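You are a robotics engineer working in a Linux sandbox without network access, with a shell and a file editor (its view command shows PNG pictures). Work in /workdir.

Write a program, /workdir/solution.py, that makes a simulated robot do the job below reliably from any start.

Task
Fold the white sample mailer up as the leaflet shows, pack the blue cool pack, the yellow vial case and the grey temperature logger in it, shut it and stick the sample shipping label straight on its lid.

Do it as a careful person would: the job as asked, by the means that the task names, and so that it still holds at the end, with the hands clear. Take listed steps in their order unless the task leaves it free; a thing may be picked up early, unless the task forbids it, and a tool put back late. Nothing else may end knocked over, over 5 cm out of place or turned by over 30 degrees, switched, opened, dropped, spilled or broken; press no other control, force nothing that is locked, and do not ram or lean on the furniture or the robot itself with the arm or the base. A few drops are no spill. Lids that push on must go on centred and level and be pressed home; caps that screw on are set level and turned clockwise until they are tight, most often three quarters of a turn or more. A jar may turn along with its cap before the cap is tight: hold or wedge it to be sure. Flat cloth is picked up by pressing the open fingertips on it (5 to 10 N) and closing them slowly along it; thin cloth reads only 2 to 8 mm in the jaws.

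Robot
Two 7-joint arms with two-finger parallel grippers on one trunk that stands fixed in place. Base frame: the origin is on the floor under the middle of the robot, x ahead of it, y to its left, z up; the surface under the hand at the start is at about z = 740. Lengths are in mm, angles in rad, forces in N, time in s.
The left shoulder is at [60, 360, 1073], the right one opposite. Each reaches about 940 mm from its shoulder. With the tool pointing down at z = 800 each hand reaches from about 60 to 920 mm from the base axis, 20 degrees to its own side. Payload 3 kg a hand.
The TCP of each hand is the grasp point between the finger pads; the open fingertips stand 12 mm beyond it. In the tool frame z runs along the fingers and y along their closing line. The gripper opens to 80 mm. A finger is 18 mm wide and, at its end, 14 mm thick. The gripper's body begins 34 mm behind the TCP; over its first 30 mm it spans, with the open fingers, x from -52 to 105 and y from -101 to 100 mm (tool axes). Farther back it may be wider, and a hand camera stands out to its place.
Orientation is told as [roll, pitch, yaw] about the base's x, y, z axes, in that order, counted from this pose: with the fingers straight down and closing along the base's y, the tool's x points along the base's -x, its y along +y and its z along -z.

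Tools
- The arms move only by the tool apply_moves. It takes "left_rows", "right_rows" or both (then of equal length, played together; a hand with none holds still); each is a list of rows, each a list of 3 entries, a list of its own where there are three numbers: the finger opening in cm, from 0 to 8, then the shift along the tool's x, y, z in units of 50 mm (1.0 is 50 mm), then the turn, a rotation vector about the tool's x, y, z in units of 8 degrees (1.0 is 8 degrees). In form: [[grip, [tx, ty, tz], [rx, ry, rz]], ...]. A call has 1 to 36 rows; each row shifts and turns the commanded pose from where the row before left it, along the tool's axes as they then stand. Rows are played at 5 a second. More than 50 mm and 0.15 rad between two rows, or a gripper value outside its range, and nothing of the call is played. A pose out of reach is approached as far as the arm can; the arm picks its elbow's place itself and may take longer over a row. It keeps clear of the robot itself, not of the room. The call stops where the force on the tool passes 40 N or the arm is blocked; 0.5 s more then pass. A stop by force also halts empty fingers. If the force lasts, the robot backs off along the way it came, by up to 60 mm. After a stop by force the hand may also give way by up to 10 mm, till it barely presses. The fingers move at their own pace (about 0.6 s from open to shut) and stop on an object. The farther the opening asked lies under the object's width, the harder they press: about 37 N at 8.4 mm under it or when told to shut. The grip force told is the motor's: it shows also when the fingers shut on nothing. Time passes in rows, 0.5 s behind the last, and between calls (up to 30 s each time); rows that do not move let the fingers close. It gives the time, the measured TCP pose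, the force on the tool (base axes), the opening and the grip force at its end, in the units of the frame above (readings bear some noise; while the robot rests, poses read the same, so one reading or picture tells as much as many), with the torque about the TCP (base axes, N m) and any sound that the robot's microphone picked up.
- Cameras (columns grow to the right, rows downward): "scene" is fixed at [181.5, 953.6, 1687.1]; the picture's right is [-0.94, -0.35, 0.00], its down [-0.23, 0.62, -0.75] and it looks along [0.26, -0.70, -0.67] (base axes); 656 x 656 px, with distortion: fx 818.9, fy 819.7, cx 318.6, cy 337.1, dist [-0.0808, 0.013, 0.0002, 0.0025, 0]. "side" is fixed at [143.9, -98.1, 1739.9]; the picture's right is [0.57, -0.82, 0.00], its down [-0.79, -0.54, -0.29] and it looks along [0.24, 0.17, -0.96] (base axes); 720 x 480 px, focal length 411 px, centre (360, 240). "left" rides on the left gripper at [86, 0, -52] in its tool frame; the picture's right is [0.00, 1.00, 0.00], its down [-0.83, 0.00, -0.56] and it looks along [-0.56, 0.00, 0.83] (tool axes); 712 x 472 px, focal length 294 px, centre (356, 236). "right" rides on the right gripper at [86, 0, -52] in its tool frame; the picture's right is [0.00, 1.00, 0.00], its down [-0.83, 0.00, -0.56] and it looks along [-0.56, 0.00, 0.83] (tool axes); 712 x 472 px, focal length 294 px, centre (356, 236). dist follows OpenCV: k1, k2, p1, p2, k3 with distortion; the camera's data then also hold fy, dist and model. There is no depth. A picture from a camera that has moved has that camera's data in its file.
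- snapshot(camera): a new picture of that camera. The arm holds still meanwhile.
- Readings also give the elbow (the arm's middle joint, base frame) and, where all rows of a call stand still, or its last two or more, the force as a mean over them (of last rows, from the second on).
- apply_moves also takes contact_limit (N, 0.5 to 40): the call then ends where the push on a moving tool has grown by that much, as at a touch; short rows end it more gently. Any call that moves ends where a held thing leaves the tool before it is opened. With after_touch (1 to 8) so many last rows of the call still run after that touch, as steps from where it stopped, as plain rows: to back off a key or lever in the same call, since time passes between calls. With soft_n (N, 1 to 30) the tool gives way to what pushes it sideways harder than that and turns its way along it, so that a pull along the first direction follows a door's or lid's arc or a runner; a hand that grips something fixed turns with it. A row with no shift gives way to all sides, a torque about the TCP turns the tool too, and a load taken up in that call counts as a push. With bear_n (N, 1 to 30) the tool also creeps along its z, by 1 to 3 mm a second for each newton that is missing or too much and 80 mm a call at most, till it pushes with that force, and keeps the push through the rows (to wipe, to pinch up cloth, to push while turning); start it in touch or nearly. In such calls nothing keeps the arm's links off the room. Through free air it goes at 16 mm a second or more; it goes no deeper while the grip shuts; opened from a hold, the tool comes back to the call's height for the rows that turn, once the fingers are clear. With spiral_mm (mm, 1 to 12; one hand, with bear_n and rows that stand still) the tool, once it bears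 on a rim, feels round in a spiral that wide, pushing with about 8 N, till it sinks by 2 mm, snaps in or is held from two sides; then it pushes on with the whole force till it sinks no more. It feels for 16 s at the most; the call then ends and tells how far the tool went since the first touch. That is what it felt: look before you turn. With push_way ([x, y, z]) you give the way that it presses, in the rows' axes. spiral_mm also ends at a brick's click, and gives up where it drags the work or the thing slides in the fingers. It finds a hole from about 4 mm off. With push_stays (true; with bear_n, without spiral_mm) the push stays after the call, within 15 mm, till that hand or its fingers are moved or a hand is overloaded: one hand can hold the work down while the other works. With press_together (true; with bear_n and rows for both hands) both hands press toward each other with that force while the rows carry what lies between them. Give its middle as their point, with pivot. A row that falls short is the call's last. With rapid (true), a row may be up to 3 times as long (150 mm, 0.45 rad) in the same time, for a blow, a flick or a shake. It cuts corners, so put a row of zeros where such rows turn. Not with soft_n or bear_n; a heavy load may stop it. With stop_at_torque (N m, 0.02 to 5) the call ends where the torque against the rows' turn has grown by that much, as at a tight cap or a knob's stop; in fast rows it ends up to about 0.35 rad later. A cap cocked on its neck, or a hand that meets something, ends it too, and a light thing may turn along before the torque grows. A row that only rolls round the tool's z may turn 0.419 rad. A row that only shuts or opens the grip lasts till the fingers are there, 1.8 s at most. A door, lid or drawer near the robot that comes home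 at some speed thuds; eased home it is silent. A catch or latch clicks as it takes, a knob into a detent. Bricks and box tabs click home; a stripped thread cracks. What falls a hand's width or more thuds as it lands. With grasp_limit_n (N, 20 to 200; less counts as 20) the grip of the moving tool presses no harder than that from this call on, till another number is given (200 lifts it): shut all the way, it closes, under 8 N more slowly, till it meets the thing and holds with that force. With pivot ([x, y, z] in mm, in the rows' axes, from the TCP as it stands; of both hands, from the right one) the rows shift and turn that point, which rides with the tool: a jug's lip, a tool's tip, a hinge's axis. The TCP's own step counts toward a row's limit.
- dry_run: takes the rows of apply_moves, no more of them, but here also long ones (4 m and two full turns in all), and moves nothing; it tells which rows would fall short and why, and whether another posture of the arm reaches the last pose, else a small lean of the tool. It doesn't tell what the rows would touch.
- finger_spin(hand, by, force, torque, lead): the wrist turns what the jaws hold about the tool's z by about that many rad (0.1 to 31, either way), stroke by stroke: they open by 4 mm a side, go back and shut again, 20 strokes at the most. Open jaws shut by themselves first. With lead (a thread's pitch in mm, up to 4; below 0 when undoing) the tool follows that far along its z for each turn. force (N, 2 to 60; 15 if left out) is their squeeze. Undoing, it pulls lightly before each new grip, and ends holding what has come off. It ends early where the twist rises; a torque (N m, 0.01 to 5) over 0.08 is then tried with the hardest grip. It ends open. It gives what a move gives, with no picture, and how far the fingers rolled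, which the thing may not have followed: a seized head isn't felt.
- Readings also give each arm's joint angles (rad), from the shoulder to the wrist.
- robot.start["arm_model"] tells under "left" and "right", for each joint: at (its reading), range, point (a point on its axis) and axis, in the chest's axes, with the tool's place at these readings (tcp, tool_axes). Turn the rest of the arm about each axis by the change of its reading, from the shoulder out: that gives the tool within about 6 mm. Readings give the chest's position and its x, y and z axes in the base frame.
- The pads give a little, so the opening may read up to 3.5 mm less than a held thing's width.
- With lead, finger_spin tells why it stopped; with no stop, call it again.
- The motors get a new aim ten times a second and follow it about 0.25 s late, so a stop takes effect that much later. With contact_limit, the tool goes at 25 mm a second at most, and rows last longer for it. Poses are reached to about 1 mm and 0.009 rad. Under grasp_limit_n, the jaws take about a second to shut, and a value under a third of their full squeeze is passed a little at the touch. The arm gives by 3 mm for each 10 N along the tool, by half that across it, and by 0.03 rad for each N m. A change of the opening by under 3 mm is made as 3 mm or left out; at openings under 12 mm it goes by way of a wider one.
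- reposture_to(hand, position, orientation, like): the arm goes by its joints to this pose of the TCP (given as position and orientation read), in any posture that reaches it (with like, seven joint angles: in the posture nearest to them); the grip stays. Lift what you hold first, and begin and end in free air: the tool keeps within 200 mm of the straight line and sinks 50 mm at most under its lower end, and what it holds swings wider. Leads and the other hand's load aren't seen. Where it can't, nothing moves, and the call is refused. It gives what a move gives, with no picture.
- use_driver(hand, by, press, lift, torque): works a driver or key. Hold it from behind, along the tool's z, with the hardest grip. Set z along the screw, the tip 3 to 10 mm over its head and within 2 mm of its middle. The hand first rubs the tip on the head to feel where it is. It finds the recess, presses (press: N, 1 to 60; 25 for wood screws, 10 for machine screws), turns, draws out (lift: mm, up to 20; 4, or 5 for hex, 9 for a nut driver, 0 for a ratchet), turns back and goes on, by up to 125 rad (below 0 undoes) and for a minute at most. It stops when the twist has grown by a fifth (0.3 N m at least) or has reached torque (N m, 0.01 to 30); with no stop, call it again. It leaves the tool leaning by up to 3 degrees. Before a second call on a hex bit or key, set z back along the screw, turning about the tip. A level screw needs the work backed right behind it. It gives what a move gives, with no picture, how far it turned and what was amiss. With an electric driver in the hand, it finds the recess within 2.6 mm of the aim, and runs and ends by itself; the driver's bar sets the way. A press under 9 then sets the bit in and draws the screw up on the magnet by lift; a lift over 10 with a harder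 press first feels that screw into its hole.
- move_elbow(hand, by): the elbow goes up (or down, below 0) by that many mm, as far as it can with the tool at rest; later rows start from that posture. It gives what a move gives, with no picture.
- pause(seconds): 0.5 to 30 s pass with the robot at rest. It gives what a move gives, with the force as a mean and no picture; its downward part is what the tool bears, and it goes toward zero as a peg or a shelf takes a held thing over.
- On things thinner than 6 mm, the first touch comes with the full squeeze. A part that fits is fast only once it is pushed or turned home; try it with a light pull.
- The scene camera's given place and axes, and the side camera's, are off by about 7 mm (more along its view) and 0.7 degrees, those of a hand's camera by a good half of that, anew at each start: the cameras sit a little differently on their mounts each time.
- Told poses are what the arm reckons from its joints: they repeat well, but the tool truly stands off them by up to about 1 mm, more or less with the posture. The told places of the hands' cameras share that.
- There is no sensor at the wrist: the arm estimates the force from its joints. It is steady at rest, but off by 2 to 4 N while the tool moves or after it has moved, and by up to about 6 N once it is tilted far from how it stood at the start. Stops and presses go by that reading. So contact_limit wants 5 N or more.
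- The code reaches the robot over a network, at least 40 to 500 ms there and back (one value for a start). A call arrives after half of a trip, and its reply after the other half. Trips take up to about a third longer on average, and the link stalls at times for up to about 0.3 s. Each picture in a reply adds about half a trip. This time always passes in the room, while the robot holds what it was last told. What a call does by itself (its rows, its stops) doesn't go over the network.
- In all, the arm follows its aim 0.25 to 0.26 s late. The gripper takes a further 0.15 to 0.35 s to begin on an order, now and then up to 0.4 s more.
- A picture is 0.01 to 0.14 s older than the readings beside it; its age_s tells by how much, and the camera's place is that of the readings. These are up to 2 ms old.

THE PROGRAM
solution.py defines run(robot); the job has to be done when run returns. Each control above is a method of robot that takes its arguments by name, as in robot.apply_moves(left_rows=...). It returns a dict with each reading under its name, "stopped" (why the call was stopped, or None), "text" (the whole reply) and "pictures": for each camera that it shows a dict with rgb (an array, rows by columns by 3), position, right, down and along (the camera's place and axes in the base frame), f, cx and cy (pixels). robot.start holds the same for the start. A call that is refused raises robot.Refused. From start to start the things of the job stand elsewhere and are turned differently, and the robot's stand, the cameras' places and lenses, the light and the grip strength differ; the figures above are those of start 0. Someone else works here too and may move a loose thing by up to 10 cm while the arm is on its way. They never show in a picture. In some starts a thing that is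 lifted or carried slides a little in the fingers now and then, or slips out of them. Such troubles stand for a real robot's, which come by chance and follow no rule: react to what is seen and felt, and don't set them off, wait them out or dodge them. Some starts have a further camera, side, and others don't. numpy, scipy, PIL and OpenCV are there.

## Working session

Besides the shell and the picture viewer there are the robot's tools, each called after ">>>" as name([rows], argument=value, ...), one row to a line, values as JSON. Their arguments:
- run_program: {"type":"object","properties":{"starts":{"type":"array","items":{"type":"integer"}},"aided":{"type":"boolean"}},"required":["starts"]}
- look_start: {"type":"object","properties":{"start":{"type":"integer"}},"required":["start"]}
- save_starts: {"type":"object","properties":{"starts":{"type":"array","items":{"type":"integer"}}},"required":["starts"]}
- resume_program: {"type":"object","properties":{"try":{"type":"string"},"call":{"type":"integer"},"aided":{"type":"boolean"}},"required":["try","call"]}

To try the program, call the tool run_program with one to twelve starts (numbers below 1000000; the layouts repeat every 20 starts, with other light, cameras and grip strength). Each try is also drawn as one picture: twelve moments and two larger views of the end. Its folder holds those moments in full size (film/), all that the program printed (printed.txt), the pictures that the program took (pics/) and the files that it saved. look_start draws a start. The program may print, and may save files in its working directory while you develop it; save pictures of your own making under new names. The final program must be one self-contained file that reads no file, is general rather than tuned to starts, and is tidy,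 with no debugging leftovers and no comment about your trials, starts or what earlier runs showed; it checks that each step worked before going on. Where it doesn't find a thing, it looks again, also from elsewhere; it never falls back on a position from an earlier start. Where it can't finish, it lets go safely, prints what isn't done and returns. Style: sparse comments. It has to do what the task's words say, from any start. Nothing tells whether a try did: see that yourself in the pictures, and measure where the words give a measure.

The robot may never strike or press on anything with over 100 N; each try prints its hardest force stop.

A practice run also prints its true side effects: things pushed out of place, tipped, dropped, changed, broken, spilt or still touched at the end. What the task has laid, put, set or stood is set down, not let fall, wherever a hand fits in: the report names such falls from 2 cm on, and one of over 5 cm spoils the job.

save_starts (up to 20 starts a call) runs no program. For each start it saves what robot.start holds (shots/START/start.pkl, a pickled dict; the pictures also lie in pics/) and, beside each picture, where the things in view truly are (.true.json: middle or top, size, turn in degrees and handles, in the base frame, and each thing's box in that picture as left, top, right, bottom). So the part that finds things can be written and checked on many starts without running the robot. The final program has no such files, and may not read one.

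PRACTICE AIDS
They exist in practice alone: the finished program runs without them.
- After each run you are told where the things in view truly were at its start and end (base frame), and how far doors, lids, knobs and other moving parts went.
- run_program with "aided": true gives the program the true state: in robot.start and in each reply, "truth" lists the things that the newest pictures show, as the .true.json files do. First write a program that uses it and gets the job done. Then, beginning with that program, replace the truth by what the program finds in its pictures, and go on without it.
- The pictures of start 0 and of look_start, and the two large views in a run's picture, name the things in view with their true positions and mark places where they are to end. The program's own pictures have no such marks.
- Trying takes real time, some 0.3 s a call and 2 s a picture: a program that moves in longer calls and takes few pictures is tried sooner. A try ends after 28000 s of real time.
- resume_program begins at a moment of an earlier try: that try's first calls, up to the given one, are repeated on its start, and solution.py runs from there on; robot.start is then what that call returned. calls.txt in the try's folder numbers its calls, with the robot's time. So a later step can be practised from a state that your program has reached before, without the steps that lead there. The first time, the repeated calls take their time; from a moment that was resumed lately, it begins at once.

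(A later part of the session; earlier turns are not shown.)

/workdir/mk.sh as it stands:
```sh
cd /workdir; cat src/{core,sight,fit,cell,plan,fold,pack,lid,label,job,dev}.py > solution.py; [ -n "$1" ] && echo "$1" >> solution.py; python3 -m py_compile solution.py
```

```bash
cd /workdir; bash mk.sh && echo built; cat src/label.py src/lid.py
```

```text
built


LABEL_U, LID_TOP, LID_SLOPE = 20, 59.5, 2.5
SLANT, SAG, HANGING = tool(0, 58, -90), rot(X, -37), vec(0, 32.4, -24)


def label_pose(u, v, z, grip=0):
    return at((u, v, z), SLANT, grip)


def printed_on(place, u, z, views):
    """Whether the label's print shows at both ends of the place where it should lie."""
    ends = [grid(np.arange(u - 28, u + 28), np.arange(v - 12, v + 12), z) for v in (-23, 26)]
    return any(min(view.ink(placed(end, place)) for end in ends) > 0.07 for view in views)


def peel_label(cell):
    """Pinches the label's free end and draws it off the feeder, if it is still there."""
    def peeling(v, z, grip=0):
        return at((0, v, z), tool(0, 44, -90), grip)

    cell.travel({'left': aside('left', -90)}, 200)
    cell.frame(*spot(cell.feeder))
    cell.travel({'right': at((0, -20, 190), tool(-90), 80)}, 200)
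    cell.sync('right')
    view = cell.snap('right')
    cell.feeder = locate(FEEDER, cell.feeder, [view], (105, 105), range(-30, 31, 6))[1]
    cell.frame(*spot(cell.feeder))
    if printed_on(spot(cell.feeder), 0, 75, [view]):
        cell.fly('right', peeling(-50, 102, 32), peeling(-23, 76), peeling(-55, 115))
        cell.sync('right')
        cell.go({'right': peeling(-23, 76, 32)}, 40)
        cell.attempt({'right': peeling(-24, 77, 15)}, wait=2)
        cell.laden = 'right'
        cell.attempt({'right': peeling(-28, 84)}, wait=4, grasp_limit_n=25)
        for v, z in ((-40, 92), (-55, 115), (-55, 160)):
            cell.attempt({'right': peeling(v, z)}, 40)


def inspect_label(cell):
    """Shows the label to the left camera; gives a function that corrects a pose for how it hangs in the fingers."""
    shown = label_pose(160, -22, 135)
    cell.frame(*spot(cell.box))
    cell.fly('right', shown, label_pose(LABEL_U, -25, 100))
    cell.go({'left': [at((0, 40, 260), tool(120), 80), at((160, 40, 250), tool(90), 80)]})
    views, plane = [cell.snap('left')], (placed(shown[0] + HANGING, spot(cell.box)), cell.axes @ SAG)
    found = [refine(LABEL, dict(x=x, y=y, yaw=yaw, plane=plane), views, PLACE) for x in (0, -8, 8) for y in (0, -8, 8) for yaw in (0, -10, 10)]
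    best = max(found, key=lambda state: merit(LABEL, state, views))
    if merit(LABEL, best, views) < 0.5:
        raise Trouble('the label is not in the hand')
    off = SAG @ vec(best['x'], best['y'], 0)
    return lambda pose: turned(pose, pose[0] + HANGING + off, SAG[:, 2], -best['yaw'], -off)


def lay_label(cell):
    """Lays the label's far end on the lid and pins it there, so that the glue lets go of the finger."""
    def laying(v, z, grip=0):
        return corrected(label_pose(LABEL_U, v, LID_TOP + z, grip))

    def pinning(u, v, z):
        return foot((LABEL_U + u, v, LID_TOP + z), tool(-30, 55, 150), 0)

    peel_label(cell)
    corrected = inspect_label(cell)
    cell.go({'left': [at((-120, 20, 250), tool(180), 0), pinning(-170, 20, 90)]}, 150)
    cell.glance('left')
    cell.go({'right': laying(-22, 80)}, 120, wait=3)
    cell.go({'right': [laying(*p) for p in ((-19, 46), (-20, 39), (-23, 29), (-25, 21), (-26, 16))]}, 30)
    cell.go({'left': pinning(-50, 25, 20)}, 100)
    for v in (25, 13):
        if cell.pushes:
            cell.ease('left', 16)
        cell.go({'left': pinning(0, v, 11)}, 60)
        cell.go({'left': pinning(0, v, 1)}, 12)
        cell.bear('left', 12)
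    cell.go({'right': laying(-26, 19, 12)}, wait=3)
    cell.attempt({'right': [laying(v, z, 12) for v, z in ((-32, 20), (-42, 20), (-62, 23))]}, 12)
    cell.ease('left')
    cell.go({'left': pinning(-90, 20, 70)}, 100)
    if printed_on(spot(cell.box), LABEL_U, LID_TOP, [cell.snap('left')]):
        cell.laden = None
    cell.go({'right': [laying(-70, 60), at((200, -40, 200), tool(0), 0)]}, 100)


def press_label(cell):
    """Dabs the label down from its far end to its near one, along the middle and then along both sides."""
    def dab(v, z):
        return at((LABEL_U, v, LID_TOP + v * sin(LID_SLOPE) + z), tool(-90, LID_SLOPE, -90), grip)

    cell.travel({'left': aside('left', -90)}, 200)
    for grip in (0, 38):
        cell.go({'right': dab(32, 15)}, 120, wait=3)
        for v in span(32, -32, 10):
            cell.go({'right': [dab(v, 4), dab(v, -5)]}, 15, wait=2)
            cell.go({'right': dab(v, 4)}, 30)
    cell.pressed = spot(cell.box)


LID_HINGE = vec(0, HINGE_V, 59.5)


def astride_lid(hand, gap, grip=None):
    """Fingers from the side, the rear one flat behind the upright lid."""
    return at((SIDE[hand] * 56, HINGE_V + 2.5 - gap / 2, 104), sided(hand, 180, 78, 0), gap if grip is None else grip)


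def bend_wing(cell, hand):
    """Sweeps a wing in against the lid and leaves the fingers astride both. Returns the other hand's pinch."""
    s, R = SIDE[hand], astride_lid(hand, 80)[1]

    def pushing(a):
        point = vec(s * 82, HINGE_V, 104) + np.interp(a, (45, 110), (36, 32)) * vec(s * cos(a), -sin(a), 0)
        return against(point, vec(s * sin(a), cos(a), 0), R, 80, finger=-Y)

    cell.go({hand: aside(hand, -90)})
    pinch = Pinch(cell, OTHER[hand], 23, 5)
    pinch.steady()
    cell.go({hand: moved(pushing(-25), s * 45, 0, 130)})
    cell.sync(hand)
    cell.go({hand: [moved(pushing(-25), s * 40, 0, 0), pushing(-25)]}, 150)
    cell.go({hand: [pushing(a) for a in (-10, *range(0, 136, 15), 145)]}, 40)
    gap = HINGE_V + 42.5 - cell.pose(hand)[0][1]
    cell.go({hand: [moved(astride_lid(hand, k), 0, k - gap, 0) for k in span(80, gap, 8)]}, 25)
    return pinch


def leave_wing(cell, hand):
    pose = moved(astride_lid(hand, 70), 0, 4, 0)
    cell.go({hand: pose}, 35)
    cell.go({hand: [moved(pose, SIDE[hand] * 50, 0, 0), moved(pose, SIDE[hand] * 120, 0, 30)]}, 60)


def fold_right_wing(cell):
    pinch = bend_wing(cell, 'right')
    cell.go({'right': astride_lid('right', 14)}, 10)
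    cell.dwell(8)
    leave_wing(cell, 'right')
    pinch.release()


def fold_left_wing_and_tuck(cell):
    """The left hand folds its wing, and holds the lid by it while the right hand folds the tuck flap."""
    def pushing(a):
        return against(vec(30, HINGE_V - 35 * sin(a), 169.5 + 35 * cos(a)), vec(0, cos(a), sin(a)), tool(0, 18, 0), 80, finger=-Y)

    bend_wing(cell, 'left').release()
    cell.go({'right': [moved(pushing(-20), 60, -120, 60), raised(pushing(-20), 50), pushing(-20), pushing(-5)]})
    cell.attempt({'left': astride_lid('left', 7, 0)}, 15, wait=1, grasp_limit_n=25)
    cell.go({'right': [pushing(a) for a in (15, 30, 45, 60, 75, 90, 105, 115)]}, 50)
    cell.go({'left': astride_lid('left', 20), 'right': [raised(pushing(115), 25), raised(pushing(115), 90)]}, 80)
    leave_wing(cell, 'left')
    cell.go({'right': at((150, -60, 260), tool(0), 80)})


def shut_lid(cell):
    """Tips the lid forward, squeezes its flap under it to pass behind the front wall, and presses it home."""
    def axes(a):
        return vec(0, -sin(a), cos(a)), vec(0, cos(a), sin(a))

    def pushing(a, gap, r, lean=0):
        (up, out), R = axes(a), tool(0, lean, -90)
        return at(LID_HINGE + r * up + CARD * out, R, gap, y=np.sign(R[1, 1]) * gap / 2)

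    def tucking(a, tuck, reach, lean=25):
        (up, out), (down, ahead), R = axes(a), axes(a + tuck), tool(0, lean, -90)
        front = 110 * up + reach * down + CARD * ahead
        gap = (CARD - front @ out) / (axes(lean)[1] @ out)
        return at(LID_HINGE + front, R, gap, y=-np.sign(R[1, 1]) * gap / 2)

    start = cell.box['lid'] + cell.box['back'] - 90
    cell.go({'left': [wall_top('left', 90, 150, 60), wall_top('left', 0, 72, 60)], 'right': at((150, -60, 260), tool(0), 80)})
    cell.go({'left': wall_top('left', 0, 60, 60)}, 12)
    cell.bear('left', 16)
    cell.go({'right': raised(pushing(start - 8, 80, 97), 80)})
    cell.sync('right')
    cell.go({'right': pushing(start - 8, 80, 97)}, 100)
    cell.go({'right': [pushing(a, 80, 97) for a in span(start, 56, 12)]}, 40)
    cell.go({'right': [pushing(56, gap, 97) for gap in (70, 60, 50, 44)]}, 25)
    for stage in ((56, 65, 34, 0), (56, 80, 34, 8), (56, 95, 34, 16), (57, 116, 34), (62, 117, 33), (67, 113, 31), (72, 105, 27)):
        cell.attempt({'right': tucking(*stage)}, 20)
    cell.attempt({'right': pushing(73, 70, 85, 25)}, 30)
    for stage in ((78, 70, 88, 16), (84, 70, 90, 10), (90, 70, 92, 10), (92, 70, 94, 10)):
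        cell.attempt({'right': pushing(*stage)}, 15)
    cell.attempt({'right': raised(pushing(90, 70, 96, 10), -7)}, 10)
    cell.dwell(9)
    cell.ease('right', 30)
    cell.ease('left')
    cell.go({'left': wall_top('left', 90, 150, 60), 'right': raised(cell.pose('right'), 100)}, 100)
```

>>> run_program(starts=[120,122,123,124,126,127,131,132,135,136,137,139], aided=true)

```text
start 120: the program ran to its end; ended at 1287 s after 553 calls; force stops 1, the hardest at 40 N; side effects: none; picture: runs/095_start120/film.png
truly, at the start (base frame, mm): white sample mailer middle [464.0, 91.0, 741.0], turned 158.0 degrees; blue cool pack middle [446.0, 342.0, 748.0], turned -174.0 degrees; white sample mailer inside top [462.0, 88.0, 743.0], turned 158.0 degrees; yellow vial case middle [625.0, 240.0, 749.0], turned 18.0 degrees; grey temperature logger middle [388.0, -285.0, 748.0], turned -81.0 degrees; sample shipping label middle [550.0, -265.0, 815.0], turned -123.0 degrees; label feeder middle [586.0, -289.0, 777.0], turned -123.0 degrees; white sample mailer left lid wing middle [496.0, -105.0, 741.0], turned to 0.0 degrees (shut 90.0, open 0.0); white sample mailer front wall middle [496.0, 170.0, 741.0], turned to 0.0 degrees (shut 90.0, open 0.0); white sample mailer tuck flap middle [370.0, -140.0, 741.0], turned to -0.0 degrees (shut 90.0, open 0.0); white sample mailer right front ear middle [389.0, 212.0, 741.0], turned to -0.0 degrees (shut 90.0, open 0.0); white sample mailer left back ear middle [539.0, -30.0, 741.0], turned to 0.0 degrees (shut 90.0, open 0.0); white sample mailer lid middle [400.0, -66.0, 741.0], turned to -0.0 degrees (shut 90.0, open 0.0); white sample mailer left front ear middle [602.0, 126.0, 741.0],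 turned to -0.0 degrees (shut 90.0, open 0.0); white sample mailer back wall middle [432.0, 12.0, 741.0], turned to -0.0 degrees (shut 90.0, open 0.0); white sample mailer right outer wall middle [350.0, 137.0, 741.0], turned to -0.0 degrees (shut 90.0, open 0.0)
truly, at the end (base frame, mm): white sample mailer middle [546.0, 165.0, 741.0], turned -89.0 degrees; white sample mailer inside top [550.0, 165.0, 743.0], turned -89.0 degrees; yellow vial case middle [544.0, 117.0, 752.0], turned 2.0 degrees; grey temperature logger middle [545.0, 164.0, 751.0], turned -180.0 degrees; sample shipping label middle [542.0, 145.0, 799.0], turned -89.0 degrees; white sample mailer left wall top middle [544.0, 255.0, 799.0], turned to 90.5 degrees (shut 90.0, open 0.0); white sample mailer right wall top middle [548.0, 75.0, 800.0], turned to 88.4 degrees (shut 90.0, open 0.0); white sample mailer left lid wing middle [545.0, 243.0, 776.0], turned to 99.7 degrees (shut 90.0, open 0.0); white sample mailer right lid wing middle [548.0, 84.0, 776.0], turned to 93.4 degrees (shut 90.0, open 0.0); white sample mailer left outer wall middle [544.0, 258.0, 771.0], turned to 89.5 degrees (shut 90.0, open 0.0); white sample mailer left front ear middle [512.0, 254.0, 769.0], turned to 89.5 degrees (shut 90.0, open 0.0); white sample mailer right outer wall middle [548.0, 71.0, 771.0], turned to 89.5 degrees (shut 90.0, open 0.0); white sample mailer left inner wall middle [544.0, 251.0, 771.0], turned to 88.8 degrees (shut 90.0, open 0.0); white sample mailer right front ear middle [516.0, 74.0, 769.0], turned to 89.5 degrees (shut 90.0, open 0.0); white sample mailer right inner wall middle [548.0, 78.0, 771.0], turned to 90.9 degrees (shut 90.0, open 0.0); white sample mailer left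 back ear middle [575.0, 256.0, 769.0], turned to 89.5 degrees (shut 90.0, open 0.0)
truly, parts that move: white sample mailer left lid wing turns from 90 (shut) to 0 (open) degrees: 0 at the start, 0 to 172 on the way, 99.7 at the end; white sample mailer front wall turns from 90 (shut) to 0 (open) degrees: 0 at the start, 0 to 128.6 on the way, 89.4 at the end; white sample mailer tuck flap turns from 90 (shut) to 0 (open) degrees: -0 at the start, -0 to 114.7 on the way, 88 at the end; white sample mailer right front ear turns from 90 (shut) to 0 (open) degrees: -0 at the start, -0 to 146.3 on the way, 89.5 at the end; white sample mailer left back ear turns from 90 (shut) to 0 (open) degrees: 0 at the start, -1.4 to 142.8 on the way, 89.5 at the end; white sample mailer lid turns from 90 (shut) to 0 (open) degrees: -0 at the start, -3.1 to 91.5 on the way, 91.5 at the end; white sample mailer left front ear turns from 90 (shut) to 0 (open) degrees: -0 at the start, -0 to 144.8 on the way, 89.5 at the end; white sample mailer back wall turns from 90 (shut) to 0 (open) degrees: -0 at the start, -0 to 91.3 on the way, 90.9 at the end
DONE

start 122: the program ran to its end; ended at 1194 s after 560 calls; force stops 1, the hardest at 40 N; side effects: none; picture: runs/095_start122/film.png
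truly, at the start (base frame, mm): white sample mailer middle [470.0, 37.0, 741.0], turned -108.0 degrees; blue cool pack middle [681.0, 200.0, 748.0], turned -9.0 degrees; white sample mailer inside top [473.0, 36.0, 743.0], turned -108.0 degrees; yellow vial case middle [581.0, 329.0, 749.0], turned -15.0 degrees; grey temperature logger middle [475.0, -452.0, 748.0], turned -126.0 degrees; sample shipping label middle [591.0, -346.0, 815.0], turned -115.0 degrees; white sample mailer left back ear middle [585.0, 121.0, 741.0], turned to 0.0 degrees (shut 90.0, open 0.0); white sample mailer left inner wall middle [527.0, 215.0, 741.0], turned to 0.0 degrees (shut 90.0, open 0.0); white sample mailer left lid wing middle [663.0, 84.0, 741.0], turned to 0.0 degrees (shut 90.0, open 0.0); white sample mailer left wall top middle [517.0, 185.0, 741.0], turned to 0.0 degrees (shut 90.0, open 0.0); label feeder middle [630.0, -364.0, 777.0], turned -115.0 degrees; white sample mailer left outer wall middle [507.0, 154.0, 741.0], turned to -0.0 degrees (shut 90.0, open 0.0); white sample mailer right lid wing middle [600.0, -113.0, 741.0], turned to 0.0 degrees (shut 90.0, open 0.0); white sample mailer right back ear middle [515.0, -98.0, 741.0], turned to 0.0 degrees (shut 90.0, open 0.0); white sample mailer right inner wall middle [413.0, -140.0, 741.0], turned to 0.0 degrees (shut 90.0, open 0.0); white sample mailer right wall top middle [422.0, -110.0, 741.0], turned to 0.0 degrees (shut 90.0, open 0.0)
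truly, at the end (base frame, mm): white sample mailer middle [503.0, 28.0, 741.0], turned -90.0 degrees; blue cool pack middle [504.0, 73.0, 751.0], turned -1.0 degrees; yellow vial case middle [501.0, -21.0, 752.0], turned 0.0 degrees; grey temperature logger middle [500.0, 27.0, 751.0], turned -180.0 degrees; sample shipping label middle [501.0, 7.0, 799.0], turned -90.0 degrees; white sample mailer left wall top middle [503.0, 118.0, 800.0], turned to 89.5 degrees (shut 90.0, open 0.0); white sample mailer right wall top middle [503.0, -63.0, 800.0], turned to 88.8 degrees (shut 90.0, open 0.0); white sample mailer left lid wing middle [504.0, 106.0, 776.0], turned to 99.8 degrees (shut 90.0, open 0.0); white sample mailer left outer wall middle [503.0, 121.0, 771.0], turned to 89.5 degrees (shut 90.0, open 0.0); white sample mailer left front ear middle [471.0, 118.0, 769.0], turned to 89.5 degrees (shut 90.0, open 0.0); white sample mailer right lid wing middle [504.0, -53.0, 776.0], turned to 94.7 degrees (shut 90.0, open 0.0); white sample mailer left inner wall middle [503.0, 114.0, 771.0], turned to 89.8 degrees (shut 90.0, open 0.0); white sample mailer right outer wall middle [503.0, -66.0, 771.0], turned to 89.5 degrees (shut 90.0, open 0.0); white sample mailer right front ear middle [472.0, -63.0, 769.0], turned to 89.5 degrees (shut 90.0, open 0.0); white sample mailer right inner wall middle [503.0, -59.0, 771.0], turned to 90.5 degrees (shut 90.0, open 0.0); white sample mailer left back ear middle [534.0, 118.0, 769.0], turned to 89.5 degrees (shut 90.0, open 0.0)
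truly, parts that move: white sample mailer left back ear turns from 90 (shut) to 0 (open) degrees: 0 at the start, -1.9 to 147.4 on the way, 89.5 at the end; white sample mailer left inner wall turns from 90 (shut) to 0 (open) degrees: 0 at the start, 0 to 107 on the way, 89.8 at the end; white sample mailer left lid wing turns from 90 (shut) to 0 (open) degrees: 0 at the start, 0 to 172 on the way, 99.8 at the end; white sample mailer left wall top turns from 90 (shut) to 0 (open) degrees: 0 at the start, 0 to 89.8 on the way, 89.5 at the end; white sample mailer left outer wall turns from 90 (shut) to 0 (open) degrees: -0 at the start, -0 to 90.4 on the way, 89.5 at the end; white sample mailer right lid wing turns from 90 (shut) to 0 (open) degrees: 0 at the start, 0 to 160.4 on the way, 94.7 at the end; white sample mailer right back ear turns from 90 (shut) to 0 (open) degrees: 0 at the start, -1.9 to 144.3 on the way, 89.5 at the end; white sample mailer right inner wall turns from 90 (shut) to 0 (open) degrees: 0 at the start, 0 to 109.7 on the way, 90.5 at the end
DONE

start 123: the program ran to its end; ended at 1004 s after 391 calls; force stops 3, the hardest at 48 N; side effects: none; picture: runs/095_start123/film.png
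truly, at the start (base frame, mm): white sample mailer middle [574.0, -62.0, 741.0], turned -72.0 degrees; blue cool pack middle [537.0, 258.0, 748.0], turned -130.0 degrees; white sample mailer inside top [578.0, -61.0, 743.0], turned -72.0 degrees; yellow vial case middle [781.0, 265.0, 749.0], turned 170.0 degrees; grey temperature logger middle [543.0, -330.0, 748.0], turned -169.0 degrees; sample shipping label middle [709.0, -341.0, 815.0], turned -67.0 degrees; label feeder middle [748.0, -325.0, 777.0], turned -67.0 degrees; white sample mailer right inner wall middle [633.0, -239.0, 741.0], turned to 0.0 degrees (shut 90.0, open 0.0); white sample mailer left lid wing middle [703.0, 90.0, 741.0], turned to 0.0 degrees (shut 90.0, open 0.0); white sample mailer right wall top middle [623.0, -209.0, 741.0], turned to 0.0 degrees (shut 90.0, open 0.0); white sample mailer left back ear middle [618.0, 74.0, 741.0], turned to 0.0 degrees (shut 90.0, open 0.0); white sample mailer right front ear middle [531.0, -197.0, 741.0], turned to -0.0 degrees (shut 90.0, open 0.0); white sample mailer right outer wall middle [613.0, -178.0, 741.0], turned to -0.0 degrees (shut 90.0, open 0.0); white sample mailer left inner wall middle [515.0, 115.0, 741.0], turned to 0.0 degrees (shut 90.0, open 0.0); white sample mailer left wall top middle [525.0, 85.0, 741.0], turned to 0.0 degrees (shut 90.0, open 0.0); white sample mailer left outer wall middle [536.0, 54.0, 741.0], turned to -0.0 degrees (shut 90.0, open 0.0)
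truly, at the end (base frame, mm): white sample mailer middle [544.0, 66.0, 741.0], turned -89.0 degrees; blue cool pack middle [534.0, 378.0, 748.0], turned -130.0 degrees; white sample mailer inside top [548.0, 66.0, 743.0], turned -89.0 degrees; yellow vial case middle [777.0, 301.0, 749.0], turned 170.0 degrees; grey temperature logger middle [543.0, -330.0, 748.0], turned -169.0 degrees; sample shipping label middle [709.0, -341.0, 815.0], turned -67.0 degrees; white sample mailer right lid wing middle [627.0, -36.0, 852.0], turned to 1.3 degrees (shut 90.0, open 0.0); white sample mailer left lid wing middle [625.0, 171.0, 852.0], turned to 1.3 degrees (shut 90.0, open 0.0); white sample mailer right inner wall middle [545.0, -87.0, 784.0], turned to 83.0 degrees (shut 90.0, open 0.0); white sample mailer right front ear middle [497.0, -30.0, 777.0], turned to 76.4 degrees (shut 90.0, open 0.0); white sample mailer left front ear middle [494.0, 165.0, 777.0], turned to 69.1 degrees (shut 90.0, open 0.0); white sample mailer tuck flap middle [645.0, 67.0, 929.0], turned to -0.0 degrees (shut 90.0, open 0.0); white sample mailer right back ear middle [584.0, -28.0, 774.0], turned to 78.5 degrees (shut 90.0, open 0.0); white sample mailer left inner wall middle [542.0, 250.0, 766.0], turned to 0.6 degrees (shut 90.0, open 0.0); white sample mailer left back ear middle [582.0, 162.0, 774.0], turned to 77.3 degrees (shut 90.0, open 0.0); white sample mailer right wall top middle [545.0, -87.0, 755.0], turned to -0.3 degrees (shut 90.0, open 0.0)
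truly, parts that move: white sample mailer right inner wall turns from 90 (shut) to 0 (open) degrees: 0 at the start, 0 to 141.6 on the way, 83 at the end; white sample mailer left lid wing turns from 90 (shut) to 0 (open) degrees: 0 at the start, 0 to 6.3 on the way, 1.3 at the end; white sample mailer right wall top turns from 90 (shut) to 0 (open) degrees: 0 at the start, -53.5 to 91.4 on the way, -0.3 at the end; white sample mailer left back ear turns from 90 (shut) to 0 (open) degrees: 0 at the start, -1.8 to 141.3 on the way, 77.3 at the end; white sample mailer right front ear turns from 90 (shut) to 0 (open) degrees: -0 at the start, -0 to 147.3 on the way, 76.4 at the end; white sample mailer right outer wall turns from 90 (shut) to 0 (open) degrees: -0 at the start, -0 to 90.5 on the way, 12.6 at the end; white sample mailer left inner wall turns from 90 (shut) to 0 (open) degrees: 0 at the start, 0 to 0.6 on the way, 0.6 at the end; white sample mailer left wall top turns from 90 (shut) to 0 (open) degrees: 0 at the start, 0 to 0.8 on the way, 0.8 at the end
GIVEUP locking the right wall locking the right wall failed 4 times

start 124: the program ran to its end; ended at 1349 s after 540 calls; force stops 0; side effects: none; picture: runs/095_start124/film.png
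truly, at the start (base frame, mm): white sample mailer middle [574.0, 122.0, 741.0], turned -81.0 degrees; blue cool pack middle [521.0, 375.0, 748.0], turned -79.0 degrees; white sample mailer inside top [578.0, 123.0, 743.0], turned -81.0 degrees; yellow vial case middle [676.0, 420.0, 749.0], turned -104.0 degrees; grey temperature logger middle [626.0, -238.0, 748.0], turned 97.0 degrees; sample shipping label middle [699.0, -197.0, 815.0], turned -102.0 degrees; white sample mailer left inner wall middle [544.0, 307.0, 741.0], turned to -0.0 degrees (shut 90.0, open 0.0); white sample mailer left front ear middle [472.0, 222.0, 741.0], turned to -0.0 degrees (shut 90.0, open 0.0); white sample mailer left wall top middle [549.0, 275.0, 741.0], turned to -0.0 degrees (shut 90.0, open 0.0); white sample mailer left outer wall middle [554.0, 243.0, 741.0], turned to -0.0 degrees (shut 90.0, open 0.0); white sample mailer left back ear middle [639.0, 249.0, 741.0], turned to 0.0 degrees (shut 90.0, open 0.0); white sample mailer right inner wall middle [603.0, -62.0, 741.0], turned to 0.0 degrees (shut 90.0, open 0.0); white sample mailer right wall top middle [598.0, -30.0, 741.0], turned to 0.0 degrees (shut 90.0, open 0.0); white sample mailer right front ear middle [509.0, -4.0, 741.0], turned to -0.0 degrees (shut 90.0, open 0.0); white sample mailer front wall middle [490.0, 109.0, 741.0], turned to 0.0 degrees (shut 90.0, open 0.0); white sample mailer right outer wall middle [593.0, 2.0, 741.0], turned to -0.0 degrees (shut 90.0, open 0.0)
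truly, at the end (base frame, mm): white sample mailer middle [553.0, 179.0, 741.0], turned -89.0 degrees; blue cool pack middle [554.0, 222.0, 751.0], turned -1.0 degrees; white sample mailer inside top [557.0, 179.0, 743.0], turned -89.0 degrees; yellow vial case middle [550.0, 131.0, 752.0], turned 1.0 degrees; grey temperature logger middle [548.0, 177.0, 751.0], turned 0.0 degrees; sample shipping label middle [551.0, 157.0, 799.0], turned -89.0 degrees; white sample mailer left wall top middle [552.0, 269.0, 800.0], turned to 88.3 degrees (shut 90.0, open 0.0); white sample mailer right wall top middle [553.0, 89.0, 800.0], turned to 88.4 degrees (shut 90.0, open 0.0); white sample mailer left lid wing middle [553.0, 257.0, 776.0], turned to 100.5 degrees (shut 90.0, open 0.0); white sample mailer left outer wall middle [552.0, 272.0, 771.0], turned to 89.5 degrees (shut 90.0, open 0.0); white sample mailer right lid wing middle [554.0, 98.0, 776.0], turned to 94.0 degrees (shut 90.0, open 0.0); white sample mailer left front ear middle [520.0, 269.0, 769.0], turned to 89.5 degrees (shut 90.0, open 0.0); white sample mailer left inner wall middle [552.0, 265.0, 771.0], turned to 91.0 degrees (shut 90.0, open 0.0); white sample mailer right outer wall middle [553.0, 85.0, 771.0], turned to 89.5 degrees (shut 90.0, open 0.0); white sample mailer right front ear middle [522.0, 88.0, 769.0], turned to 89.5 degrees (shut 90.0, open 0.0); white sample mailer right inner wall middle [553.0, 92.0, 771.0], turned to 90.9 degrees (shut 90.0, open 0.0)
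truly, parts that move: white sample mailer left inner wall turns from 90 (shut) to 0 (open) degrees: -0 at the start, -0 to 109.7 on the way, 91 at the end; white sample mailer left front ear turns from 90 (shut) to 0 (open) degrees: -0 at the start, -0.5 to 148.1 on the way, 89.5 at the end; white sample mailer left wall top turns from 90 (shut) to 0 (open) degrees: -0 at the start, -0 to 89.5 on the way, 88.3 at the end; white sample mailer left outer wall turns from 90 (shut) to 0 (open) degrees: -0 at the start, -0 to 90.4 on the way, 89.5 at the end; white sample mailer left back ear turns from 90 (shut) to 0 (open) degrees: 0 at the start, -2.3 to 143.6 on the way, 89.5 at the end; white sample mailer right inner wall turns from 90 (shut) to 0 (open) degrees: 0 at the start, 0 to 104.9 on the way, 90.9 at the end; white sample mailer right wall top turns from 90 (shut) to 0 (open) degrees: 0 at the start, -0.2 to 88.6 on the way, 88.4 at the end; white sample mailer right front ear turns from 90 (shut) to 0 (open) degrees: -0 at the start, -0 to 147 on the way, 89.5 at the end
DONE

start 126: the program ran to its end; ended at 873 s after 349 calls; force stops 1, the hardest at 40 N; side effects: none; picture: runs/095_start126/film.png
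truly, at the start (base frame, mm): white sample mailer middle [579.0, -152.0, 741.0], turned -80.0 degrees; blue cool pack middle [547.0, 238.0, 748.0], turned 97.0 degrees; white sample mailer inside top [582.0, -152.0, 743.0], turned -80.0 degrees; yellow vial case middle [758.0, 78.0, 749.0], turned -4.0 degrees; grey temperature logger middle [585.0, -486.0, 748.0], turned -52.0 degrees; sample shipping label middle [690.0, -371.0, 815.0], turned -94.0 degrees; white sample mailer right front ear middle [516.0, -280.0, 741.0], turned to -0.0 degrees (shut 90.0, open 0.0); white sample mailer right inner wall middle [611.0, -336.0, 741.0], turned to 0.0 degrees (shut 90.0, open 0.0); white sample mailer left front ear middle [476.0, -54.0, 741.0], turned to -0.0 degrees (shut 90.0, open 0.0); white sample mailer right wall top middle [605.0, -305.0, 741.0], turned to 0.0 degrees (shut 90.0, open 0.0); white sample mailer left inner wall middle [546.0, 32.0, 741.0], turned to 0.0 degrees (shut 90.0, open 0.0); white sample mailer right outer wall middle [600.0, -273.0, 741.0], turned to -0.0 degrees (shut 90.0, open 0.0); white sample mailer left wall top middle [552.0, 0.0, 741.0], turned to 0.0 degrees (shut 90.0, open 0.0); white sample mailer left outer wall middle [557.0, -32.0, 741.0], turned to -0.0 degrees (shut 90.0, open 0.0); label feeder middle [733.0, -374.0, 777.0], turned -94.0 degrees; white sample mailer right back ear middle [681.0, -251.0, 741.0], turned to 0.0 degrees (shut 90.0, open 0.0)
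truly, at the end (base frame, mm): white sample mailer middle [498.0, 15.0, 741.0], turned -92.0 degrees; blue cool pack middle [546.0, 322.0, 748.0], turned 98.0 degrees; white sample mailer inside top [502.0, 15.0, 743.0], turned -92.0 degrees; yellow vial case middle [765.0, 280.0, 749.0], turned -4.0 degrees; grey temperature logger middle [532.0, -421.0, 748.0], turned -61.0 degrees; sample shipping label middle [690.0, -371.0, 815.0], turned -94.0 degrees; white sample mailer left lid wing middle [557.0, 116.0, 855.0], turned to 1.3 degrees (shut 90.0, open 0.0); white sample mailer right lid wing middle [548.0, -90.0, 855.0], turned to 1.1 degrees (shut 90.0, open 0.0); white sample mailer tuck flap middle [552.0, 13.0, 935.0], turned to -0.0 degrees (shut 90.0, open 0.0); white sample mailer right wall top middle [494.0, -75.0, 800.0], turned to 89.5 degrees (shut 90.0, open 0.0); white sample mailer lid middle [553.0, 13.0, 854.0], turned to 0.1 degrees (shut 90.0, open 0.0); white sample mailer left front ear middle [469.0, 114.0, 769.0], turned to 70.8 degrees (shut 90.0, open 0.0); white sample mailer right outer wall middle [494.0, -78.0, 771.0], turned to 89.5 degrees (shut 90.0, open 0.0); white sample mailer right inner wall middle [494.0, -71.0, 771.0], turned to 89.8 degrees (shut 90.0, open 0.0); white sample mailer left back ear middle [533.0, 107.0, 769.0], turned to 82.5 degrees (shut 90.0, open 0.0); white sample mailer right back ear middle [526.0, -76.0, 769.0], turned to 89.5 degrees (shut 90.0, open 0.0)
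truly, parts that move: white sample mailer right front ear turns from 90 (shut) to 0 (open) degrees: -0 at the start, -0 to 146 on the way, 89.5 at the end; white sample mailer right inner wall turns from 90 (shut) to 0 (open) degrees: 0 at the start, 0 to 110.9 on the way, 89.8 at the end; white sample mailer left front ear turns from 90 (shut) to 0 (open) degrees: -0 at the start, -0.5 to 123.6 on the way, 70.8 at the end; white sample mailer right wall top turns from 90 (shut) to 0 (open) degrees: 0 at the start, -0.2 to 90.1 on the way, 89.5 at the end; white sample mailer left inner wall turns from 90 (shut) to 0 (open) degrees: 0 at the start, 0 to 0.8 on the way, 0.8 at the end; white sample mailer right outer wall turns from 90 (shut) to 0 (open) degrees: -0 at the start, -0 to 90 on the way, 89.5 at the end; white sample mailer left wall top turns from 90 (shut) to 0 (open) degrees: 0 at the start, 0 to 0.7 on the way, 0.6 at the end; white sample mailer left outer wall turns from 90 (shut) to 0 (open) degrees: -0 at the start, -0 to 4.3 on the way, 0.5 at the end
GIVEUP creasing the left wall creasing the left wall failed 4 times

start 127: the program ran to its end; ended at 1141 s after 551 calls; force stops 0; side effects: none; picture: runs/095_start127/film.png
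truly, at the start (base frame, mm): white sample mailer middle [423.0, -65.0, 741.0], turned -65.0 degrees; blue cool pack middle [331.0, 261.0, 748.0], turned 144.0 degrees; white sample mailer inside top [427.0, -63.0, 743.0], turned -65.0 degrees; yellow vial case middle [623.0, 226.0, 749.0], turned -119.0 degrees; grey temperature logger middle [459.0, -360.0, 748.0], turned 134.0 degrees; sample shipping label middle [585.0, -297.0, 815.0], turned -121.0 degrees; label feeder middle [622.0, -319.0, 777.0], turned -121.0 degrees; white sample mailer right inner wall middle [503.0, -233.0, 741.0], turned to 0.0 degrees (shut 90.0, open 0.0); white sample mailer right wall top middle [490.0, -205.0, 741.0], turned to 0.0 degrees (shut 90.0, open 0.0); white sample mailer right outer wall middle [476.0, -176.0, 741.0], turned to -0.0 degrees (shut 90.0, open 0.0); white sample mailer right front ear middle [397.0, -205.0, 741.0], turned to -0.0 degrees (shut 90.0, open 0.0); white sample mailer left lid wing middle [533.0, 101.0, 741.0], turned to 0.0 degrees (shut 90.0, open 0.0); white sample mailer right back ear middle [549.0, -132.0, 741.0], turned to 0.0 degrees (shut 90.0, open 0.0); white sample mailer tuck flap middle [649.0, 42.0, 741.0], turned to -0.0 degrees (shut 90.0, open 0.0); mailer leaflet middle [794.0, -6.0, 873.0], turned -91.0 degrees; white sample mailer lid middle [576.0, 8.0, 741.0], turned to -0.0 degrees (shut 90.0, open 0.0)
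truly, at the end (base frame, mm): white sample mailer middle [489.0, 70.0, 741.0], turned -88.0 degrees; blue cool pack middle [487.0, 115.0, 751.0], turned -180.0 degrees; white sample mailer inside top [493.0, 70.0, 743.0], turned -88.0 degrees; yellow vial case middle [487.0, 22.0, 752.0], turned 1.0 degrees; grey temperature logger middle [488.0, 68.0, 751.0], turned -178.0 degrees; sample shipping label middle [486.0, 46.0, 799.0], turned -88.0 degrees; white sample mailer left wall top middle [486.0, 160.0, 800.0], turned to 89.3 degrees (shut 90.0, open 0.0); white sample mailer right wall top middle [492.0, -20.0, 800.0], turned to 87.6 degrees (shut 90.0, open 0.0); white sample mailer left lid wing middle [487.0, 148.0, 776.0], turned to 100.2 degrees (shut 90.0, open 0.0); white sample mailer left outer wall middle [486.0, 163.0, 771.0], turned to 89.5 degrees (shut 90.0, open 0.0); white sample mailer left front ear middle [454.0, 159.0, 769.0], turned to 89.5 degrees (shut 90.0, open 0.0); white sample mailer left inner wall middle [486.0, 156.0, 771.0], turned to 90.0 degrees (shut 90.0, open 0.0); white sample mailer right lid wing middle [492.0, -12.0, 776.0], turned to 91.6 degrees (shut 90.0, open 0.0); white sample mailer right outer wall middle [492.0, -24.0, 771.0], turned to 89.5 degrees (shut 90.0, open 0.0); white sample mailer right front ear middle [460.0, -21.0, 769.0], turned to 89.5 degrees (shut 90.0, open 0.0); white sample mailer right inner wall middle [492.0, -17.0, 771.0], turned to 91.7 degrees (shut 90.0, open 0.0)
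truly, parts that move: white sample mailer right inner wall turns from 90 (shut) to 0 (open) degrees: 0 at the start, 0 to 111.3 on the way, 91.7 at the end; white sample mailer right wall top turns from 90 (shut) to 0 (open) degrees: 0 at the start, -0.2 to 89.4 on the way, 87.6 at the end; white sample mailer right outer wall turns from 90 (shut) to 0 (open) degrees: -0 at the start, -0 to 90.4 on the way, 89.5 at the end; white sample mailer right front ear turns from 90 (shut) to 0 (open) degrees: -0 at the start, -0 to 148.5 on the way, 89.5 at the end; white sample mailer left lid wing turns from 90 (shut) to 0 (open) degrees: 0 at the start, 0 to 172 on the way, 100.2 at the end; white sample mailer right back ear turns from 90 (shut) to 0 (open) degrees: 0 at the start, -2.1 to 140.6 on the way, 89.5 at the end; white sample mailer tuck flap turns from 90 (shut) to 0 (open) degrees: -0 at the start, -0 to 110.8 on the way, 88 at the end; white sample mailer lid turns from 90 (shut) to 0 (open) degrees: -0 at the start, -1.5 to 91.5 on the way, 91.5 at the end
DONE

start 131: the program ran to its end; ended at 1006 s after 433 calls; force stops 4, the hardest at 61 N; side effects: none; picture: runs/095_start131/film.png
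truly, at the start (base frame, mm): white sample mailer middle [461.0, -40.0, 741.0], turned -95.0 degrees; blue cool pack middle [453.0, 276.0, 748.0], turned -2.0 degrees; white sample mailer inside top [465.0, -40.0, 743.0], turned -95.0 degrees; yellow vial case middle [680.0, 150.0, 749.0], turned -160.0 degrees; grey temperature logger middle [465.0, -414.0, 748.0], turned 57.0 degrees; sample shipping label middle [649.0, -355.0, 815.0], turned -106.0 degrees; label feeder middle [690.0, -366.0, 777.0], turned -106.0 degrees; white sample mailer left inner wall middle [475.0, 146.0, 741.0], turned to 0.0 degrees (shut 90.0, open 0.0); white sample mailer left wall top middle [473.0, 115.0, 741.0], turned to 0.0 degrees (shut 90.0, open 0.0); white sample mailer right lid wing middle [622.0, -156.0, 741.0], turned to 0.0 degrees (shut 90.0, open 0.0); white sample mailer left back ear middle [553.0, 68.0, 741.0], turned to 0.0 degrees (shut 90.0, open 0.0); white sample mailer left outer wall middle [470.0, 82.0, 741.0], turned to -0.0 degrees (shut 90.0, open 0.0); white sample mailer right back ear middle [535.0, -161.0, 741.0], turned to 0.0 degrees (shut 90.0, open 0.0); white sample mailer right inner wall middle [446.0, -226.0, 741.0], turned to 0.0 degrees (shut 90.0, open 0.0); white sample mailer right wall top middle [448.0, -194.0, 741.0], turned to 0.0 degrees (shut 90.0, open 0.0); white sample mailer left lid wing middle [639.0, 50.0, 741.0], turned to 0.0 degrees (shut 90.0, open 0.0)
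truly, at the end (base frame, mm): white sample mailer middle [510.0, 22.0, 741.0], turned -91.0 degrees; blue cool pack middle [458.0, 320.0, 748.0], turned -2.0 degrees; white sample mailer inside top [514.0, 22.0, 743.0], turned -91.0 degrees; yellow vial case middle [676.0, 299.0, 749.0], turned -160.0 degrees; grey temperature logger middle [465.0, -414.0, 748.0], turned 57.0 degrees; sample shipping label middle [649.0, -355.0, 815.0], turned -106.0 degrees; white sample mailer right lid wing middle [590.0, -83.0, 852.0], turned to 0.8 degrees (shut 90.0, open 0.0); white sample mailer left lid wing middle [592.0, 123.0, 853.0], turned to 6.6 degrees (shut 90.0, open 0.0); white sample mailer right inner wall middle [507.0, -149.0, 781.0], turned to -40.3 degrees (shut 90.0, open 0.0); white sample mailer right front ear middle [470.0, -70.0, 774.0], turned to 85.3 degrees (shut 90.0, open 0.0); white sample mailer left front ear middle [472.0, 119.0, 774.0], turned to 74.4 degrees (shut 90.0, open 0.0); white sample mailer tuck flap middle [612.0, 20.0, 929.0], turned to 0.0 degrees (shut 90.0, open 0.0); white sample mailer right back ear middle [546.0, -71.0, 774.0], turned to 84.9 degrees (shut 90.0, open 0.0); white sample mailer left back ear middle [550.0, 115.0, 774.0], turned to 79.8 degrees (shut 90.0, open 0.0); white sample mailer right wall top middle [507.0, -129.0, 757.0], turned to 74.8 degrees (shut 90.0, open 0.0); white sample mailer lid middle [592.0, 20.0, 852.0], turned to -2.3 degrees (shut 90.0, open 0.0)
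truly, parts that move: white sample mailer left inner wall turns from 90 (shut) to 0 (open) degrees: 0 at the start, 0 to 0 on the way, -0 at the end; white sample mailer left wall top turns from 90 (shut) to 0 (open) degrees: 0 at the start, 0 to 0 on the way, 0 at the end; white sample mailer right lid wing turns from 90 (shut) to 0 (open) degrees: 0 at the start, 0 to 0.8 on the way, 0.8 at the end; white sample mailer left back ear turns from 90 (shut) to 0 (open) degrees: 0 at the start, -1.9 to 144.2 on the way, 79.8 at the end; white sample mailer left outer wall turns from 90 (shut) to 0 (open) degrees: -0 at the start, -0 to 4.6 on the way, 0.9 at the end; white sample mailer right back ear turns from 90 (shut) to 0 (open) degrees: 0 at the start, -1.9 to 143.9 on the way, 84.9 at the end; white sample mailer right inner wall turns from 90 (shut) to 0 (open) degrees: 0 at the start, -45.9 to 9.9 on the way, -40.3 at the end; white sample mailer right wall top turns from 90 (shut) to 0 (open) degrees: 0 at the start, -0.2 to 159 on the way, 74.8 at the end
GIVEUP locking the right wall locking the right wall failed 4 times

start 132: the program ran to its end; ended at 1191 s after 536 calls; force stops 1, the hardest at 40 N; side effects: none; picture: runs/095_start132/film.png
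truly, at the start (base frame, mm): white sample mailer middle [388.0, -9.0, 741.0], turned -87.0 degrees; blue cool pack middle [393.0, 365.0, 748.0], turned -131.0 degrees; white sample mailer inside top [392.0, -9.0, 743.0], turned -87.0 degrees; yellow vial case middle [517.0, 300.0, 749.0], turned 43.0 degrees; grey temperature logger middle [356.0, -286.0, 748.0], turned -38.0 degrees; sample shipping label middle [507.0, -257.0, 815.0], turned -81.0 degrees; label feeder middle [549.0, -250.0, 777.0], turned -81.0 degrees; white sample mailer left inner wall middle [379.0, 177.0, 741.0], turned to 0.0 degrees (shut 90.0, open 0.0); white sample mailer left back ear middle [466.0, 110.0, 741.0], turned to 0.0 degrees (shut 90.0, open 0.0); white sample mailer left wall top middle [380.0, 146.0, 741.0], turned to 0.0 degrees (shut 90.0, open 0.0); white sample mailer left outer wall middle [382.0, 113.0, 741.0], turned to -0.0 degrees (shut 90.0, open 0.0); white sample mailer left lid wing middle [553.0, 102.0, 741.0], turned to 0.0 degrees (shut 90.0, open 0.0); white sample mailer right lid wing middle [563.0, -104.0, 741.0], turned to 0.0 degrees (shut 90.0, open 0.0); white sample mailer right back ear middle [478.0, -120.0, 741.0], turned to 0.0 degrees (shut 90.0, open 0.0); white sample mailer left front ear middle [298.0, 102.0, 741.0], turned to -0.0 degrees (shut 90.0, open 0.0); white sample mailer back wall middle [474.0, -5.0, 741.0], turned to -0.0 degrees (shut 90.0, open 0.0)
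truly, at the end (base frame, mm): white sample mailer middle [480.0, 181.0, 741.0], turned -90.0 degrees; blue cool pack middle [476.0, 227.0, 751.0], turned 178.0 degrees; white sample mailer inside top [484.0, 180.0, 743.0], turned -90.0 degrees; yellow vial case middle [474.0, 134.0, 752.0], turned -2.0 degrees; grey temperature logger middle [478.0, 179.0, 751.0], turned -1.0 degrees; sample shipping label middle [478.0, 160.0, 799.0], turned -90.0 degrees; white sample mailer left wall top middle [480.0, 271.0, 800.0], turned to 85.5 degrees (shut 90.0, open 0.0); white sample mailer right wall top middle [479.0, 90.0, 800.0], turned to 88.5 degrees (shut 90.0, open 0.0); white sample mailer left lid wing middle [481.0, 259.0, 776.0], turned to 99.9 degrees (shut 90.0, open 0.0); white sample mailer left outer wall middle [480.0, 274.0, 771.0], turned to 89.5 degrees (shut 90.0, open 0.0); white sample mailer left inner wall middle [480.0, 267.0, 772.0], turned to 93.8 degrees (shut 90.0, open 0.0); white sample mailer right lid wing middle [480.0, 100.0, 776.0], turned to 93.4 degrees (shut 90.0, open 0.0); white sample mailer left front ear middle [448.0, 271.0, 769.0], turned to 89.5 degrees (shut 90.0, open 0.0); white sample mailer right outer wall middle [479.0, 87.0, 771.0], turned to 89.5 degrees (shut 90.0, open 0.0); white sample mailer right front ear middle [448.0, 91.0, 769.0], turned to 89.5 degrees (shut 90.0, open 0.0); white sample mailer right inner wall middle [479.0, 94.0, 771.0], turned to 90.8 degrees (shut 90.0, open 0.0)
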